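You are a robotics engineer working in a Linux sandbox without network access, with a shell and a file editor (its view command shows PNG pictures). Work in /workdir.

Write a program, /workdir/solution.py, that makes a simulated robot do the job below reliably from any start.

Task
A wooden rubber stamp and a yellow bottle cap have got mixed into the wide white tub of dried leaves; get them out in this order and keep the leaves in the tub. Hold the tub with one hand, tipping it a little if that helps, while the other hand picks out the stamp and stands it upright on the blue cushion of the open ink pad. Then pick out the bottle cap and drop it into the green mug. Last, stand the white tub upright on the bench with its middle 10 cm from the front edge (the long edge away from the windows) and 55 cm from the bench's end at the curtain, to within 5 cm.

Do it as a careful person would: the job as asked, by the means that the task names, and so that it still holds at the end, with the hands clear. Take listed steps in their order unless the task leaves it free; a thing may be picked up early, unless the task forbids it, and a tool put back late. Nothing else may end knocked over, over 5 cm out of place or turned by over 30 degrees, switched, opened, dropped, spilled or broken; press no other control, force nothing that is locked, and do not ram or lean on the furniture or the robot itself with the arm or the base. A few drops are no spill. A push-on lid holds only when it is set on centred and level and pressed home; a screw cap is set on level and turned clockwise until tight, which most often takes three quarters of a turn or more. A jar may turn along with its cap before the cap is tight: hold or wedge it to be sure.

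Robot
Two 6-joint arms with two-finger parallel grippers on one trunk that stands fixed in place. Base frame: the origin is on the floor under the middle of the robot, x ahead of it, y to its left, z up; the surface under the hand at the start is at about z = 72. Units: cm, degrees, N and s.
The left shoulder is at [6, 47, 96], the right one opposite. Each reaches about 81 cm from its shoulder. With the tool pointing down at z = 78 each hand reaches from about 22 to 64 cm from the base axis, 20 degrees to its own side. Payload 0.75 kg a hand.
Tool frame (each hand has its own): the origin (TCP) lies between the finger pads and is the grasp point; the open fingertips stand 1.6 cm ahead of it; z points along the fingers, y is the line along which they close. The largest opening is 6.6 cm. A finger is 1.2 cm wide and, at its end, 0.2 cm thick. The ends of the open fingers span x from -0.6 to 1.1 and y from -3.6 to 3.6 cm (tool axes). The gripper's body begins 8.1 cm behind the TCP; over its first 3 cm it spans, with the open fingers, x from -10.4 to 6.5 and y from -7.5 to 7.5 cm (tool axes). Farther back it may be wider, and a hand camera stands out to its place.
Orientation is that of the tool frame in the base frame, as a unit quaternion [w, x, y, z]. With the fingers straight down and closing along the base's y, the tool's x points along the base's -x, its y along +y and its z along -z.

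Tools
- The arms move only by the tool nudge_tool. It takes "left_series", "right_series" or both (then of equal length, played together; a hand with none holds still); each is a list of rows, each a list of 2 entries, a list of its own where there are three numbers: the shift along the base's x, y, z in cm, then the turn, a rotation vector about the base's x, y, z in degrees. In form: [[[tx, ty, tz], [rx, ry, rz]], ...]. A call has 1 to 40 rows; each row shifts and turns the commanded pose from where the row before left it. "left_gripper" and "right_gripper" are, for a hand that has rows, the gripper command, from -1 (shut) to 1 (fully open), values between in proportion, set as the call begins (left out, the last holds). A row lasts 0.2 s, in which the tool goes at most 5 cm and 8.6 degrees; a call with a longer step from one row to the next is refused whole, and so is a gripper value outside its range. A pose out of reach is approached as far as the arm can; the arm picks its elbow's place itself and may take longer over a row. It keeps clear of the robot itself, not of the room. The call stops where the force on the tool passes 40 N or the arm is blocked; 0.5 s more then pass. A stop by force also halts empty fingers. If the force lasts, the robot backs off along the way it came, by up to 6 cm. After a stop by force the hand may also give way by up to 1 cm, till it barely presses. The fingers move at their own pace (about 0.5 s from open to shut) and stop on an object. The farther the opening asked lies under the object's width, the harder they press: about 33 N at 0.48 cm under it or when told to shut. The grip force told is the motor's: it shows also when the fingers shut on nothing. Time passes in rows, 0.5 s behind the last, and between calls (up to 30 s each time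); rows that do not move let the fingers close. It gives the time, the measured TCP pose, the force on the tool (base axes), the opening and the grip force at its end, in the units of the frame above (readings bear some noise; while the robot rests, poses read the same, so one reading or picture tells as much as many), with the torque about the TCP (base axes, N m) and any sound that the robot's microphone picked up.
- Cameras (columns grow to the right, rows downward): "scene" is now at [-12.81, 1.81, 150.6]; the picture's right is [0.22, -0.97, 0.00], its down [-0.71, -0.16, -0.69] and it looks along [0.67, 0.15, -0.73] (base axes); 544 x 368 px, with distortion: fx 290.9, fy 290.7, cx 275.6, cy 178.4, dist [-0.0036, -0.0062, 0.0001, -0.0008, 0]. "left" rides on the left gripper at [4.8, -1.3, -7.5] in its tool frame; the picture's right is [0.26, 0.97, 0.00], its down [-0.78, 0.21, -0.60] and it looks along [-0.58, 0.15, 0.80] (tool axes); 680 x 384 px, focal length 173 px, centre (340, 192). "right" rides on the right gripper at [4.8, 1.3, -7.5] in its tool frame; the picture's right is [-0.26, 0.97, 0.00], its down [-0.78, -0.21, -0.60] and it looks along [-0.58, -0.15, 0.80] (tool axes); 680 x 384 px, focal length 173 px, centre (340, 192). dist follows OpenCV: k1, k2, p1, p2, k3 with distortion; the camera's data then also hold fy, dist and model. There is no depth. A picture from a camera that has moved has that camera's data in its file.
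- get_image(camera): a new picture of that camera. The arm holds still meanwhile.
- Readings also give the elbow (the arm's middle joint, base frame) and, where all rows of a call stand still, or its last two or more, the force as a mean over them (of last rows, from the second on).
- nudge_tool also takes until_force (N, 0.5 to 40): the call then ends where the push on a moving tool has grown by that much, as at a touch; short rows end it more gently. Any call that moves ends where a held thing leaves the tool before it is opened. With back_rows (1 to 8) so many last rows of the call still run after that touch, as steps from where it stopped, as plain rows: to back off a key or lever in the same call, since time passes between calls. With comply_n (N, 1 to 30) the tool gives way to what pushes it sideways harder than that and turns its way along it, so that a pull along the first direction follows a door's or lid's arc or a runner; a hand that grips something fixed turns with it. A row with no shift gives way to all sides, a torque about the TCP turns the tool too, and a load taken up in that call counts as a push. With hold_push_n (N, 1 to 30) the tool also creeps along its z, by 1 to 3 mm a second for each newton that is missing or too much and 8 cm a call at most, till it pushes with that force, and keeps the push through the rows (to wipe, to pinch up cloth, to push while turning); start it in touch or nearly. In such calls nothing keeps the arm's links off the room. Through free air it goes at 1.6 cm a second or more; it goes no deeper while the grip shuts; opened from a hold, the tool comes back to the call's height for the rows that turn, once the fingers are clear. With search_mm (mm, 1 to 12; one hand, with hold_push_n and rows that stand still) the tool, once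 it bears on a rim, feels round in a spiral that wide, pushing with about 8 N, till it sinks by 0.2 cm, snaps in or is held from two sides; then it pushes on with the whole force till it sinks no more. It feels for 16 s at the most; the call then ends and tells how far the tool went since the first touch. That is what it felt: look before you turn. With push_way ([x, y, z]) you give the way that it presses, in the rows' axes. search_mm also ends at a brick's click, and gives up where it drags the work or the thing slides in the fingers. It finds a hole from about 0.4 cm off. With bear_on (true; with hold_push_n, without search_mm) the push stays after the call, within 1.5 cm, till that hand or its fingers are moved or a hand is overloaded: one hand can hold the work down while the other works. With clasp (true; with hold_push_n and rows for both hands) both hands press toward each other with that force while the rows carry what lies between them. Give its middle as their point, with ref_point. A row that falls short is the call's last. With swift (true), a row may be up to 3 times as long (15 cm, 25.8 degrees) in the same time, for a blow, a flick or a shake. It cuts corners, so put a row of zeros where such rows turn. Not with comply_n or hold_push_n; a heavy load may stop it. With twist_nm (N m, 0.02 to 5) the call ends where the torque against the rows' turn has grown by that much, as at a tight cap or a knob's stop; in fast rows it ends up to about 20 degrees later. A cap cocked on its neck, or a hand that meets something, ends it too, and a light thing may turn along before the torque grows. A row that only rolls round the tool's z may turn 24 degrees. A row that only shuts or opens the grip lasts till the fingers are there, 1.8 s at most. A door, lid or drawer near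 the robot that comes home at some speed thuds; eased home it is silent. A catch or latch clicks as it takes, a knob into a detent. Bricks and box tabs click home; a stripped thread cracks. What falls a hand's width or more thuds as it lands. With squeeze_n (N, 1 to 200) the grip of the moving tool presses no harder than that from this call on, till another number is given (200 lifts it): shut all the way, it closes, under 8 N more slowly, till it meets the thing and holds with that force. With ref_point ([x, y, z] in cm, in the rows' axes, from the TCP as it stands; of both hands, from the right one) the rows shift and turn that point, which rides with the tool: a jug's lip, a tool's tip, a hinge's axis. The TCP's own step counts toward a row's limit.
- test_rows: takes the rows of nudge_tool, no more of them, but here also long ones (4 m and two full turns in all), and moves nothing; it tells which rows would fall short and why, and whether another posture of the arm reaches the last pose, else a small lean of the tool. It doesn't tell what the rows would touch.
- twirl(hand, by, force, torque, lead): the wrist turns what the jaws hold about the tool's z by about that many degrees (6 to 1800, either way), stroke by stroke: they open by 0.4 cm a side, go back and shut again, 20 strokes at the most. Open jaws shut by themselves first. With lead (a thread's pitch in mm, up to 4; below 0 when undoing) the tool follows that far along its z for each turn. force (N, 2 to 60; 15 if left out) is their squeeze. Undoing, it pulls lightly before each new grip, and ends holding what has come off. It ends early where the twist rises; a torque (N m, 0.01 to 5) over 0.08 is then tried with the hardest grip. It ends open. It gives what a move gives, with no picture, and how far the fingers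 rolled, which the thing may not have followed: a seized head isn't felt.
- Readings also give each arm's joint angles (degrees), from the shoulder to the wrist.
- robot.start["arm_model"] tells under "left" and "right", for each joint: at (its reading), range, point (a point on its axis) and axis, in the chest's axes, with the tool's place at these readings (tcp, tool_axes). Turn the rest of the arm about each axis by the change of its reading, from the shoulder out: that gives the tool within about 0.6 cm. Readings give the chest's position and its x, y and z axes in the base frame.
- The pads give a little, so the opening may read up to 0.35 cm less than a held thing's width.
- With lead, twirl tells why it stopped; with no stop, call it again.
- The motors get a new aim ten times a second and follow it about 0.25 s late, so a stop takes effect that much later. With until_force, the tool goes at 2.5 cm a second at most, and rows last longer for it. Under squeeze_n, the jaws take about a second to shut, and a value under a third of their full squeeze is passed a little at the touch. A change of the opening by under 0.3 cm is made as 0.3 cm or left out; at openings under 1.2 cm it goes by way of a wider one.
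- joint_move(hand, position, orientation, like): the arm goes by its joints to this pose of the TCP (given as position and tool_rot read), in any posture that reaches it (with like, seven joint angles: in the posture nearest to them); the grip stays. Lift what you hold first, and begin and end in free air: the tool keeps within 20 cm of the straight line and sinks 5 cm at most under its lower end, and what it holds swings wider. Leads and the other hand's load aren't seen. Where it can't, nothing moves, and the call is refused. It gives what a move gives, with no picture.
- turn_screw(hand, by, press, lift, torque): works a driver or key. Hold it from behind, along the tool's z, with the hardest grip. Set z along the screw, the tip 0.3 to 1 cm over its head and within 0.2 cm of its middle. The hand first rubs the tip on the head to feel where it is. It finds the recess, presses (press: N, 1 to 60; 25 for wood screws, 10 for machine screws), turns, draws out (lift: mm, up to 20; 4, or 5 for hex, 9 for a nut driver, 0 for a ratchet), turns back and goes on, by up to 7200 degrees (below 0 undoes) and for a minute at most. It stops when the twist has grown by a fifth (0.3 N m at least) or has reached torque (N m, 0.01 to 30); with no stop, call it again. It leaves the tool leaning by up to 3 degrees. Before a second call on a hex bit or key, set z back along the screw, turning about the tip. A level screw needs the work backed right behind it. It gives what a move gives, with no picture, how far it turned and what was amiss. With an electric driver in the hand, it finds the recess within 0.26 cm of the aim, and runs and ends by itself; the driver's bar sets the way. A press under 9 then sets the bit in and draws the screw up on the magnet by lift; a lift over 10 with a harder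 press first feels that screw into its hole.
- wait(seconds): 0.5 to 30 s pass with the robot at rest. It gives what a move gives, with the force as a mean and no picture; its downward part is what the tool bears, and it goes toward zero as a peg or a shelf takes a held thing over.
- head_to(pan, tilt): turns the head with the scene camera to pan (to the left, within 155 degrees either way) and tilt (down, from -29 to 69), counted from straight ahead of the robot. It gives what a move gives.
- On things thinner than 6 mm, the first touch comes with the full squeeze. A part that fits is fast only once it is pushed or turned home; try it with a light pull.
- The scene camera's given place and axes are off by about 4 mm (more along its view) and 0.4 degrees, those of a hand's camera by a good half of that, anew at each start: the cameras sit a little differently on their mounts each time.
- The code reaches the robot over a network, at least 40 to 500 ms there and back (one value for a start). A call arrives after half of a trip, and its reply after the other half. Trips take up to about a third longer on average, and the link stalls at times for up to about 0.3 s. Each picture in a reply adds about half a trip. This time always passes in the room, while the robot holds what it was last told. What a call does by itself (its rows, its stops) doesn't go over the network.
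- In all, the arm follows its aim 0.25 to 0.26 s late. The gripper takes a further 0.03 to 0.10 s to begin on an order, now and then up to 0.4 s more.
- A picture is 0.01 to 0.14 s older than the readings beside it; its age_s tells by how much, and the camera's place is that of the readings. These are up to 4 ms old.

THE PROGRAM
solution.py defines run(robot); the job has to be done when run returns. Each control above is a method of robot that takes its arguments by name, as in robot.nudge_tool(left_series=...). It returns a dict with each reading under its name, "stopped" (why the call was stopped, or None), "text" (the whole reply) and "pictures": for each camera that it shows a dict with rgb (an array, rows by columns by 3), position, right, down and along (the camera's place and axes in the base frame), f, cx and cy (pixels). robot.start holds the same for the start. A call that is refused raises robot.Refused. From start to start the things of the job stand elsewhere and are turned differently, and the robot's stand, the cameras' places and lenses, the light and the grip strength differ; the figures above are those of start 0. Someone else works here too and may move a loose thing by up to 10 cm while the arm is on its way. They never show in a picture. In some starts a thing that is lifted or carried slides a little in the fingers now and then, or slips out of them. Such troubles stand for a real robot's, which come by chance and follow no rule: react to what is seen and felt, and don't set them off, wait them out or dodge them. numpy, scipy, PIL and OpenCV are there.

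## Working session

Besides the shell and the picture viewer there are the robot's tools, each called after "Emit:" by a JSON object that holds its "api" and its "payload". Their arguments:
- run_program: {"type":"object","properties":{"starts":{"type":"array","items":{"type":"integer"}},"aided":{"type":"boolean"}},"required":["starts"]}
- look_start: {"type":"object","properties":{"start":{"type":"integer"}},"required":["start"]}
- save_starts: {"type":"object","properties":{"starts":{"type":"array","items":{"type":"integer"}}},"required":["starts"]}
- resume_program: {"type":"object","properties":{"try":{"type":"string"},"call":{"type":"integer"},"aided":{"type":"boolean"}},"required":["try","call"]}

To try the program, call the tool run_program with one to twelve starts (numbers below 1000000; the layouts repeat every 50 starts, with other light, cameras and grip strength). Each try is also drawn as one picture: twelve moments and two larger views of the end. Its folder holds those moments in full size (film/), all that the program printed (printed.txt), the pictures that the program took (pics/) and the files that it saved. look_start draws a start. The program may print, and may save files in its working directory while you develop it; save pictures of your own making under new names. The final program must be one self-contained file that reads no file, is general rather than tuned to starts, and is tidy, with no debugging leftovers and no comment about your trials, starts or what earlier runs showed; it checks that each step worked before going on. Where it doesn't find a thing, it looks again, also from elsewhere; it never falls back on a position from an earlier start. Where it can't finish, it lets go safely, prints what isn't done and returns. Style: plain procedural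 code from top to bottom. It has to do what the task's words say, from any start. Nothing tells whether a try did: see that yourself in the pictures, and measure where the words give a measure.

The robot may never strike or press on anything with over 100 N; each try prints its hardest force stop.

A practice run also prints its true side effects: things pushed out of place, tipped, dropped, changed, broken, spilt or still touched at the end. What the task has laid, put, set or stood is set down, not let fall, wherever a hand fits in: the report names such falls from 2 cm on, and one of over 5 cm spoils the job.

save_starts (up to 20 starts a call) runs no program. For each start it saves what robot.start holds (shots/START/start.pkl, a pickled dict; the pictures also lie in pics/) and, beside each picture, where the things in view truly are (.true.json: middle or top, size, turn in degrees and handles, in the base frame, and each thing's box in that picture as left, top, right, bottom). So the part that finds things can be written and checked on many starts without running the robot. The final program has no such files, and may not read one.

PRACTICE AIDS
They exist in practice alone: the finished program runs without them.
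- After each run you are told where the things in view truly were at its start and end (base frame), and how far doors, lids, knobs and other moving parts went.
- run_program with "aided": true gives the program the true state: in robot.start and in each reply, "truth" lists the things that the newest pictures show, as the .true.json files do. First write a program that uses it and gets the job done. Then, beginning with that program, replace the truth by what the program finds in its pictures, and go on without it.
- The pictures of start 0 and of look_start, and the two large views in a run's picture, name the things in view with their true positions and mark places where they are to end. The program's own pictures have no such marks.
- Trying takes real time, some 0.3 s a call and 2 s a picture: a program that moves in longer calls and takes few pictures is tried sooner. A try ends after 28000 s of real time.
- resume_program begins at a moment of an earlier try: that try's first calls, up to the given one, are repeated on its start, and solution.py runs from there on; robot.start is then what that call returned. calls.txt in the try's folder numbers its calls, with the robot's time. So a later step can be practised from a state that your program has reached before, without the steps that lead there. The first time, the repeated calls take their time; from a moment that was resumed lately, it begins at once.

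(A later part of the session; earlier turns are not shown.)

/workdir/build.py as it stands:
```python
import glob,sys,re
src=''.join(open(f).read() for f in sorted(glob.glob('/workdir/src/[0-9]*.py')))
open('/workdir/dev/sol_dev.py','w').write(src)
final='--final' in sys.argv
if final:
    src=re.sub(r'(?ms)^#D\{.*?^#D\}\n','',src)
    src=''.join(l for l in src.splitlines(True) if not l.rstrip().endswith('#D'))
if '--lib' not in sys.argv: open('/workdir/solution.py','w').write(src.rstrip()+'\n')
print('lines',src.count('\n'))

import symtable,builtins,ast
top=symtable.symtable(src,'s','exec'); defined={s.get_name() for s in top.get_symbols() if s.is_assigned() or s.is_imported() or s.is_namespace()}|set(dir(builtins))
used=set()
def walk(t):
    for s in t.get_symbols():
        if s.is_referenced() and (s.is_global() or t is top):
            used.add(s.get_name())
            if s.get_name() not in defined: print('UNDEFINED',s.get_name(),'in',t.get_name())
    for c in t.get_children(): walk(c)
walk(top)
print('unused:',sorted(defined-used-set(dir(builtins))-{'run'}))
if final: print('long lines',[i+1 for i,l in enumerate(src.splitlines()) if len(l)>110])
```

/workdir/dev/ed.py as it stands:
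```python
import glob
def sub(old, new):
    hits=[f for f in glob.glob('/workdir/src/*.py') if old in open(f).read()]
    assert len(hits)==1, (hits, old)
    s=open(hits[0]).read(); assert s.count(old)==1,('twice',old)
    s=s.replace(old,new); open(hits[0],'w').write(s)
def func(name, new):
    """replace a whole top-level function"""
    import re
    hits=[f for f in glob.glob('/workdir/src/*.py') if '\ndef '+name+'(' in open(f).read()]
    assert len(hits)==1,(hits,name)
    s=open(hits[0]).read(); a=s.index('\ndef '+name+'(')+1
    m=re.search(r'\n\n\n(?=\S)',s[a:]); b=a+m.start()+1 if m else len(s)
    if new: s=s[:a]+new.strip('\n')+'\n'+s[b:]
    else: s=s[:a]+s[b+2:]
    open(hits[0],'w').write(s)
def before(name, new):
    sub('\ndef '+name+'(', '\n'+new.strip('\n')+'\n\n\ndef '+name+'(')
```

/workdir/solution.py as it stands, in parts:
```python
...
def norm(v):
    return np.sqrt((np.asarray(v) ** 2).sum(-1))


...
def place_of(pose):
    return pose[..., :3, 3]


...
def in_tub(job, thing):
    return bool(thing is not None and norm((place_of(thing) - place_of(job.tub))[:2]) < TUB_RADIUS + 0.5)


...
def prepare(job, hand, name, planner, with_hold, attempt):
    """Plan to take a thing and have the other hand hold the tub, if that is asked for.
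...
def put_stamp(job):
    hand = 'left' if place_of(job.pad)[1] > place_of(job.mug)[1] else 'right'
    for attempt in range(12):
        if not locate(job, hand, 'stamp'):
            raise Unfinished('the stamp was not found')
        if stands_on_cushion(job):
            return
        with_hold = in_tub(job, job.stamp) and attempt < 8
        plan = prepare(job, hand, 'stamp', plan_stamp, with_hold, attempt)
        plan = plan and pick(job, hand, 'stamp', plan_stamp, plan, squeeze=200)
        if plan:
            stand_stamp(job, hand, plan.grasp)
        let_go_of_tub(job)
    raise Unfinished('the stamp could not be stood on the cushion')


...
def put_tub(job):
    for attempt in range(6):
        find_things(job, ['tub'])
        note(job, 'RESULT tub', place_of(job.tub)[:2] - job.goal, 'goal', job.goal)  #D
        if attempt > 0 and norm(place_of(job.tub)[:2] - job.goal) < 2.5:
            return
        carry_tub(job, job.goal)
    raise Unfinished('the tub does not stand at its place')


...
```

View /tmp/m.png

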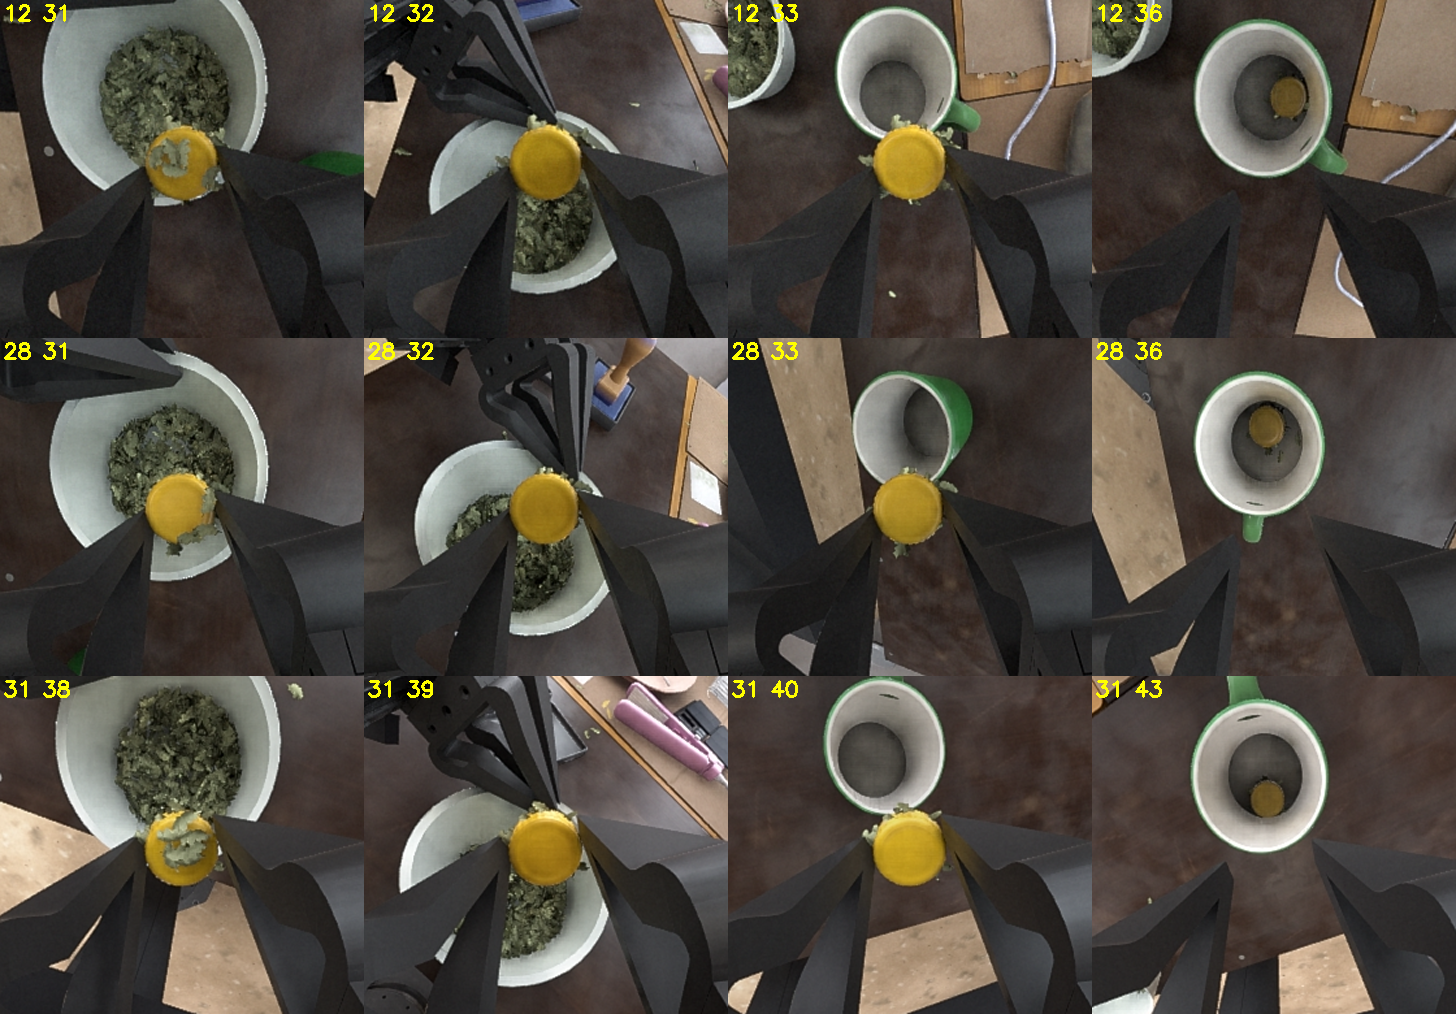

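View /tmp/m2.png

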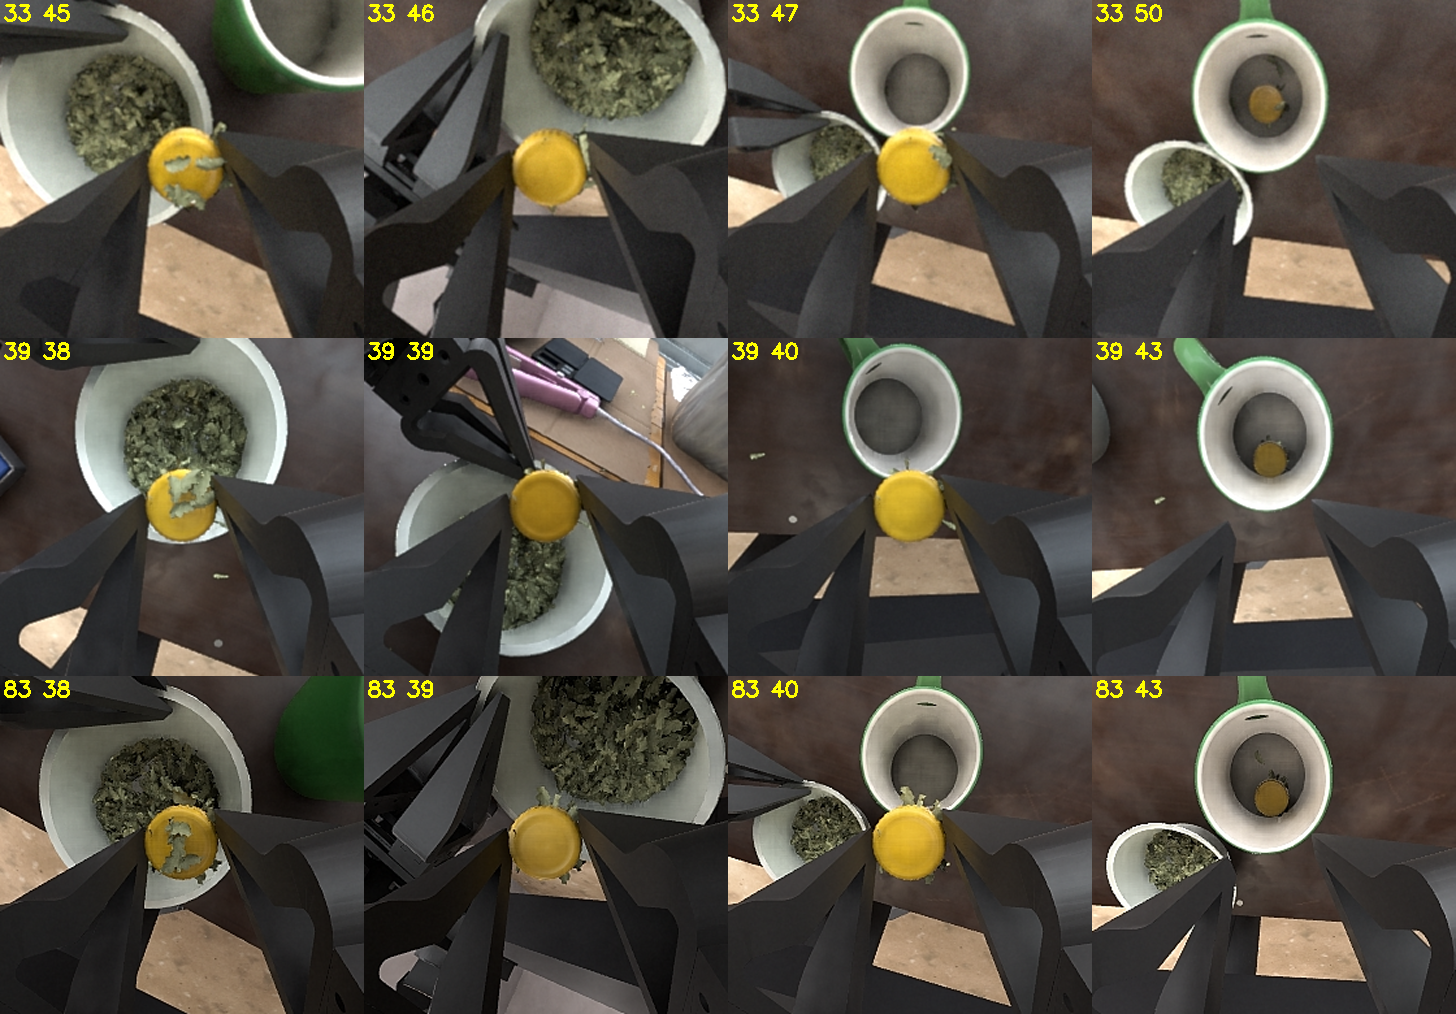

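```bash
cd /workdir; cp -r src dev/src_v8; cat src/20_vision.py
```

```text
# ------------------------------------------------------------------------------------ vision

def ring_outline(radius):
    return circle(radius, count=72), circle(1, count=72)


def rectangle_outline(length, width):
    along = np.linspace(-0.44, 0.44, 18)
    points, normals = [], []
    for sign in (1, -1):
        points += [(a * length, sign * width / 2, 0) for a in along]
        points += [(sign * length / 2, a * width, 0) for a in along]
        normals += [(0, sign, 0)] * len(along) + [(sign, 0, 0)] * len(along)
    return np.array(points), np.array(normals, float)


def ramp(x, zero, one):
    return np.clip((x - zero) / (one - zero), 0, 1)


def colour_map(rgb, colour):
    """How much each pixel has of a colour, from 0 to 1."""
    r, g, b = np.moveaxis(rgb.astype(np.float32), -1, 0)
    if colour == 'white':
        return np.minimum(np.minimum(r, g), b) / 255
    if colour == 'blue':
        return over(b - np.maximum(1.1 * r, g)) / 150
    if colour == 'green':
        return ramp((g - np.maximum(r, b)) / (g + 20), 0.08, 0.22)
    hue, strength = 60 * (g - b) / np.maximum(r - b, 1), (r - b) / (r + 25)
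    if colour == 'yellow':
        return ramp(hue, 35, 41) * ramp(hue, 64, 58) * ramp(strength, 0.32, 0.44) * ramp(r, 50, 80)
    if colour == 'shaded yellow':
        return ramp(hue, 28, 34) * ramp(hue, 56, 50) * ramp(strength, 0.3, 0.42)
    return ramp(hue, 8, 15) * ramp(hue, 42, 36) * ramp(strength, 0.14, 0.25) * ramp(r, 55, 85)


# Things that are found by a level outline: its colour, its shape and its height.
OUTLINES = {'tub': ('white', ring_outline(TUB_RADIUS), TUB_HEIGHT),
            'mug': ('white', ring_outline(MUG_RADIUS), MUG_HEIGHT),
            'pad': ('blue', rectangle_outline(*CUSHION_SIZE), CUSHION_HEIGHT)}

# Things that are found by their silhouette, as convex parts. The stamp's origin is the middle of
# its knob, with x along the block; the mug's is the middle of its rim, with x toward the handle.
STAMP_PARTS = [box_edges((-3, -1.3, -5.6), (3, 1.3, -4.2)),
               np.vstack([circle(0.65, -4.2), circle(0.65, -2.6)]),
               np.vstack([circle(0.65, -2.6)] + [circle(np.sqrt(KNOB_RADIUS ** 2 - z * z), z)
                                                 for z in (-0.6, 0, 0.6, 1.1, 1.5)])]
CAP_PARTS = [np.vstack([circle(CAP_RADIUS - 0.05, z * CAP_HEIGHT) for z in (-0.5, 0.5)])]
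SOLIDS = {'stamp': ('wood', STAMP_PARTS), 'cap': ('yellow', CAP_PARTS)}
LEAST_SHARE = {'stamp': 0.3, 'cap': 0.06}   # of its silhouette, that has to show among the leaves
MUG_BODY = np.vstack([circle(MUG_RADIUS + 0.5, z) for z in (-MUG_HEIGHT, 0)])
MUG_HANDLE = np.array([(4.4 + 2.9 * np.cos(a), 0, 2.8 * np.sin(a) - 4.2)
                       for a in np.linspace(-1.4, 1.4, 15)])


def view_of(picture, correction=np.eye(4)):
    camera = at(picture['position'])
    camera[:3, :3] = np.column_stack([picture['right'], picture['down'], picture['along']])
    return SimpleNamespace(rgb=np.asarray(picture['rgb']), camera=correction @ camera,
                           focal=np.array([picture['f'], picture.get('fy', picture['f'])]),
                           centre=np.array([picture['cx'], picture['cy']]),
                           dist=picture.get('dist', (0, 0)), fingers=[], found=None, moved=np.inf)


def project(view, points):
    local = (points - place_of(view.camera)) @ view.camera[:3, :3]
    flat = local[..., :2] / np.maximum(local[..., 2:], 0.1)
    square = np.minimum((flat ** 2).sum(-1, keepdims=True), 2)
    return flat * (1 + view.dist[0] * square + view.dist[1] * square ** 2) * view.focal + view.centre


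def sample(image, pixels, outside=np.nan):
    """The image's values between its pixels."""
    flat = pixels.reshape(-1, 2).astype(np.float32)
    grid = np.resize(flat, (len(flat) // 1000 + 1, 1000, 2))
    values = cv2.remap(image, grid, None, cv2.INTER_LINEAR, borderValue=outside)
    return values.ravel()[:len(flat)].reshape(pixels.shape[:-1])


def search_outline(view, image, outline, around, span, heights, yaws):
    """The level poses near a point at which an outline has the best contrast, the best first."""
    points, normals = outline[0][::2], outline[1][::2]
    xs, ys = (np.arange(-s, s + 0.01, 0.3) for s in np.broadcast_to(span, 2))
    grid = np.stack(np.meshgrid(xs, ys, heights), -1).reshape(-1, 3) + around
    best, best_yaw = np.zeros(len(grid)), np.zeros(len(grid))
    for yaw in yaws:
        inner, outer = (sample(image, project(view, grid[:, None] + apply(turn('z', yaw), ring)))
                        for ring in (points - 0.25 * normals, points + 0.55 * normals))
        score = np.sqrt(np.clip(np.nan_to_num(inner - outer), 0, 0.4)).mean(1)
        best_yaw[score > best] = yaw
        best = np.maximum(best, score)
    found = []
    for _ in range(3):
        k = best.argmax()
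        found.append(at(grid[k]) @ turn('z', best_yaw[k]))
        best[norm(grid[:, :2] - grid[k, :2]) < 1.5] = 0
    return found


def refine_outline(view, image, outline, pose, doubt):
    """Fit an outline to the edges near it; gives its pose and the share of it that was seen.

    `doubt` tells how far its height and its tilt may be off.
    """
    points, normals = outline
    scale = view.focal[0] / norm(place_of(pose) - place_of(view.camera))
    change, doubts = np.zeros(6), np.array([5, 5, doubt[0], doubt[1], doubt[1], 20])

    def moved(change):
        return at(place_of(pose) + change[:3]) @ twist(*change[3:]) @ turn('z', yaw_of(pose))

    for reach in (0.6, 0.35, 0.2):
        pixels = project(view, apply(moved(change), points))
        along = project(view, apply(moved(change), points + 0.1 * normals @ turn('z', 90)[:3, :3]))
        across = (along - pixels)[:, ::-1] * (1, -1) / (norm(along - pixels)[:, None] + 1e-9)
        across *= np.sign(((pixels - pixels.mean(0)) * across).sum())
        steps = np.linspace(-1, 1, 41) * max(reach * scale, 1.5)
        probes = pixels[:, None] + steps[:, None] * across[:, None]
        drop = np.nan_to_num(sample(image, probes - 0.8 * across[:, None])
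                             - sample(image, probes + 0.8 * across[:, None]))
        best = drop.argmax(1)
        good = (drop.max(1) > 0.06) & (best > 0) & (best < len(steps) - 1)
        edges = probes[np.arange(len(points)), best]

        def misses(change):
            off = ((project(view, apply(moved(change), points)) - edges) * across).sum(1)
            return np.r_[off[good] / 0.4, change / doubts]

        fit = least_squares(misses, change, bounds=(-2 * doubts, 2 * doubts), loss='cauchy', max_nfev=30)
        change = fit.x
    return moved(change), (abs(fit.fun[:-6]) < 2).sum() / len(points)


def silhouette(view, parts):
    """The mask of convex parts whose corners are given as pixels."""
    mask = np.zeros(view.image.shape, np.uint8)
    for corners in parts:
        cv2.fillConvexPoly(mask, cv2.convexHull(np.int32(np.clip(corners, -999, 999) * 16)), 1, shift=4)
    return mask


def close_up(view, target, radius, colour):
    """A colour map as a camera in the same place would show it, looking straight at a target.

    What lies outside the picture or behind the hand's own fingers is left open, as NaN, and so is
    white among wood, which may be the stamp's label.
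    """
    eye = place_of(view.camera)
    line = target - eye
    camera = at(eye) @ turn('z', azimuth(line)) @ turn('y', np.degrees(np.arccos(line[2] / norm(line))))
    size = int(14 * radius)
    focal = size / 2 * norm(line) / radius
    pixels = np.stack(np.meshgrid(np.arange(size), np.arange(size)), -1) - size / 2
    rays = apply(camera, np.dstack([pixels, np.full((size, size), focal)]).reshape(-1, 3))
    image, white = (sample(colour_map(view.rgb, c), project(view, rays)).reshape(size, size)
                    for c in (colour, 'white'))
    near = SimpleNamespace(image=image, camera=camera, focal=focal, centre=size / 2, dist=(0, 0))
    hidden = silhouette(near, [project(near, apply(view.camera, finger)) for finger in view.fingers])
    image[((hidden > 0) | (white > 0.55) & (colour == 'wood')) & (image < 0.4)] = np.nan
    return near


def fit_solid(views, name, pose_for, spans, samples=900, prior=0, in_leaves=False):
    """Fit the stamp's or the cap's silhouette; `pose_for` takes values within plus or minus `spans`.

    Leaves hide what lies under their level and may cover some of the rest, so that among them
    other colours count little against a fit.
    Gives the pose, a score, and whether enough of the silhouette has the thing's colour.
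    """
    colour, parts = SOLIDS[name]
    spans = np.array(spans, float)
    middle = apply(pose_for(*0 * spans), np.vstack(parts)).mean(0)
    close_ups = [close_up(view, middle, spans[0] + 6, colour) for view in views]
    against, lowest = (0.12, BENCH + LEAF_LEVEL) if in_leaves else (0.6, 0)
    rewards = [np.nan_to_num(near.image - against * (1 - near.image)) for near in close_ups]

    def masks(near, poses):
        corners = [np.maximum(apply(poses, part), (-np.inf, -np.inf, lowest)) for part in parts]
        return (silhouette(near, each) for each in zip(*[project(near, part) for part in corners]))

    def cost(*values):
        values = np.array(values)
        poses = pose_for(*values * spans[:, None])
        scores = [[cv2.sumElems(reward * mask)[0] for mask in masks(near, poses)]
                  for near, reward in zip(close_ups, rewards)]
        return prior * (values ** 2).sum(0) - np.sum(scores, 0)

    best, price = minimise(cost, -np.ones(len(spans)), np.ones(len(spans)), samples)
    pose = pose_for(*best * spans)
    inside = np.concatenate([near.image[next(masks(near, pose[None])) > 0] for near in close_ups])
    known = np.isfinite(inside).sum()
    share = np.nansum(inside) / max(known, len(inside) / 2, 1)
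    return SimpleNamespace(pose=pose, share=share, score=-price,
                           good=share > (LEAST_SHARE[name] if in_leaves else 0.45))


def top_view(view, image, xs, ys, z):
    """An image laid onto a level plane: rows along x, columns along y."""
    grid = np.stack(np.meshgrid(xs, ys, [z], indexing='ij'), -1)[:, :, 0]
    return sample(image, project(view, grid))


def patches(view, colour, around, span, size, count=1):
    """The spots on a level plane near a point that have the most of a colour, each with how much."""
    xs, ys = (c + np.arange(-s, s, 0.25) for c, s in zip(around, np.broadcast_to(span, 2)))
    image = np.nan_to_num(top_view(view, colour_map(view.rgb, colour), xs, ys, around[2]))
    image = cv2.GaussianBlur(image, (0, 0), size / 0.25, borderType=cv2.BORDER_CONSTANT)
    found = []
    for _ in range(count):
        i, j = np.unravel_index(image.argmax(), image.shape)
        found.append((np.array([xs[i], ys[j], around[2]]), image[i, j]))
        image[np.hypot(xs[:, None] - xs[i], ys - ys[j]) < 6] = 0
    return found


def find_outline(view, name, around, span, by_hand):
    """The pose of the tub's rim, the mug's rim or the cushion near a point, and how sure that is.

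    Sure is the share of the outline that was seen, less a little where it lies away from the point.
    """
    colour, outline, height = OUTLINES[name]
    around = middle = np.r_[around[:2], BENCH + height]
    if name == 'pad' and np.max(span) > 4:
        middle, span = patches(view, 'blue', around, span, 2.5)[0][0], 4
    if name == 'mug' and np.max(span) > 6:
        spot, amount = patches(view, 'green', around - (0, 0, 6), np.add(span, 3), 2.5)[0]
        if amount < 0.1:
            return at(around), 0
        middle, span = spot + (0, 0, 6), 6
    image = colour_map(view.rgb, colour)
    starts = search_outline(view, image, outline, middle, span, (-1, 0, 1) if by_hand else (0,),
                            np.arange(0, 180, 10) if name == 'pad' else (0,))
    doubt = (0.05, 0.3) if not by_hand else (0.6, 2) if name == 'pad' else (2, 4)
    fits = [refine_outline(view, image, outline, pose, doubt) for pose in starts]
    return max([(pose, share - 0.07 * min(norm(place_of(pose) - around), 2.5)) for pose, share in fits],
               key=lambda fit: fit[1])


def with_lid(view, pad):
    """The cushion's pose, turned so that the edges of the pad's open lid lie on its +y side."""
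    points, normals = rectangle_outline(11, 7.2)
    free = normals[:, 1] >= 0
    probes = (points + (0, 7.2, -0.8))[free] + np.linspace(-0.9, 0.9, 7)[:, None, None] * normals[free]
    image = colour_map(view.rgb, 'white')
    return max([pad, pad @ turn('z', 180)], key=lambda pose: np.percentile(np.nan_to_num(
        np.ptp(sample(image, project(view, apply(pose, probes))), axis=0)), 35))


def with_handle(view, mug):
    """The mug's pose, turned so that the green beside its body lies on its +x side."""
    green = close_up(view, place_of(mug) - (0, 0, 4), 10, 'green')
    body = silhouette(green, [project(green, apply(mug, MUG_BODY))])
    beside = cv2.GaussianBlur(np.nan_to_num(green.image) * (1 - body), (0, 0), 2)
    poses = mug @ turn('z', np.arange(0, 360, 6))
    return poses[np.nansum(sample(beside, project(green, apply(poses, MUG_HANDLE))), 1).argmax()]


def first_step(profiles, places):
    """Where profiles that run from the dark bench outward turn bright, and how many agree on it."""
    inside = np.stack([profiles[:, k:k - 14] for k in range(6)]).max(0)
    outside = np.stack([profiles[:, k:k - 14] for k in range(8, 14)]).min(0)
    edges = (outside > 1.45 * inside + 15) & (outside > 90)
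    found = places[7 + edges.argmax(1)][edges.any(1)]
    if not len(found):
        return None, 0
    agree = abs(found[:, None] - found) < 0.8
    group = agree[agree.sum(1).argmax()]
    return np.median(found[group]), group.sum()
```

View /workdir/runs/046_start33/film.png

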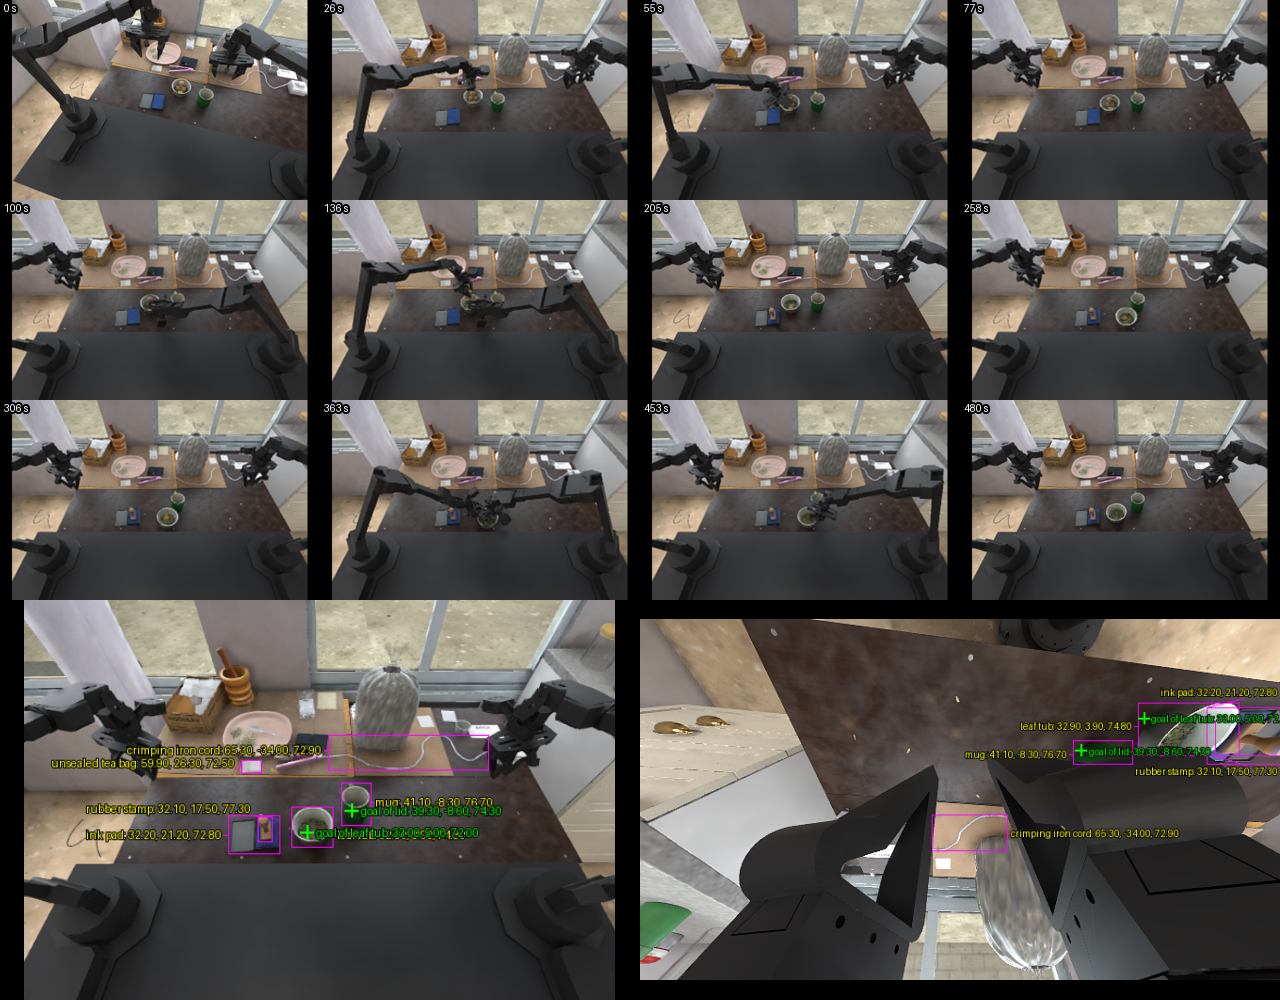

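```bash
cd /workdir; python - <<'E'
import sys; sys.path.insert(0,'/workdir/dev')
from ed import *
sub('''        with_hold = in_tub(job, job.stamp) and attempt < 8
        plan = prepare(job, hand, 'stamp', plan_stamp, with_hold, attempt)''','''        plan = prepare(job, hand, 'stamp', plan_stamp, in_tub(job, job.stamp), attempt)''')
sub('''norm(place_of(job.tub)[:2] - job.goal) < 2.5:''','''norm(place_of(job.tub)[:2] - job.goal) < min(1.5 + attempt, 3.5):''')
E
python build.py --final; grep -nE "#D|note\(|see_only|draw\(|pickle|open\(|sabotage|truth|best=best" solution.py; grep -n "#" solution.py; python -m pyflakes solution.py 2>&1 | head; python - <<'E'
import ast
src=open('/workdir/solution.py').read(); t=ast.parse(src)
for f in ast.walk(t):
    if isinstance(f,ast.FunctionDef):
        stored={n.id for n in ast.walk(f) if isinstance(n,ast.Name) and isinstance(n.ctx,ast.Store)}|{a.arg for a in f.args.args}
        loaded={n.id for n in ast.walk(f) if isinstance(n,ast.Name) and isinstance(n.ctx,ast.Load)}
        if stored-loaded-{'_'}: print(f.name,stored-loaded-{'_'})
E
```

```text
lines 1537
unused: []
long lines [1040]
14:# The robot. Joints: waist, shoulder, elbow, forearm roll, wrist pitch, wrist roll.
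20:JOINT_FRICTION = np.array([0.2, 1.3, 0.55, 0.2, 0.2, 0.2])   # how far a joint trails its aim
21:JOINT_DOUBT = np.array([0.7, 1.2, 1.5, 2.0, 2.5, 2.0])        # how far its reading may be off
25:# The things. Heights are counted from the bench top.
40:# ---------------------------------------------------------------------------------- geometry
172:# ------------------------------------------------------------------------------------ vision
209:# Things that are found by a level outline: its colour, its shape and its height.
214:# Things that are found by their silhouette, as convex parts. The stamp's origin is the middle of
215:# its knob, with x along the block; the mug's is the middle of its rim, with x toward the handle.
222:LEAST_SHARE = {'stamp': 0.3, 'cap': 0.06}   # of its silhouette, that has to show among the leaves
443:# ---------------------------------------------------------------------------------- planning
510:    if job.front is not None:   # the back half of the bench is cluttered, low at first, then high
583:PRICE_LIMIT = 5.0   # a grasp that costs more than this would bump into something
822:# ------------------------------------------------------------------------------------ motion
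968:# ----------------------------------------------------------------------------------- looking
994:    if error[:2] @ np.linalg.solve(total[:2, :2], error[:2]) > 12:   # the thing has been moved
1239:# ----------------------------------------------------------------------------------- the tub
1262:        for opening in (2.5, 1.85, 1.25):   # step by step, so that the light tub is not slapped
1298:# ------------------------------------------------------------------- taking the stamp or the cap
1368:# --------------------------------------------------------------------------------- the stamp
1439:# ----------------------------------------------------------------------------------- the cap
1492:# ----------------------------------------------------------------------------------- the job
python3.13: No module named pyflakes
plan_glance {'price'}
plan_tipping {'price'}
travel {'price'}
find_cap {'hand'}
drop_cap {'attempt'}
```

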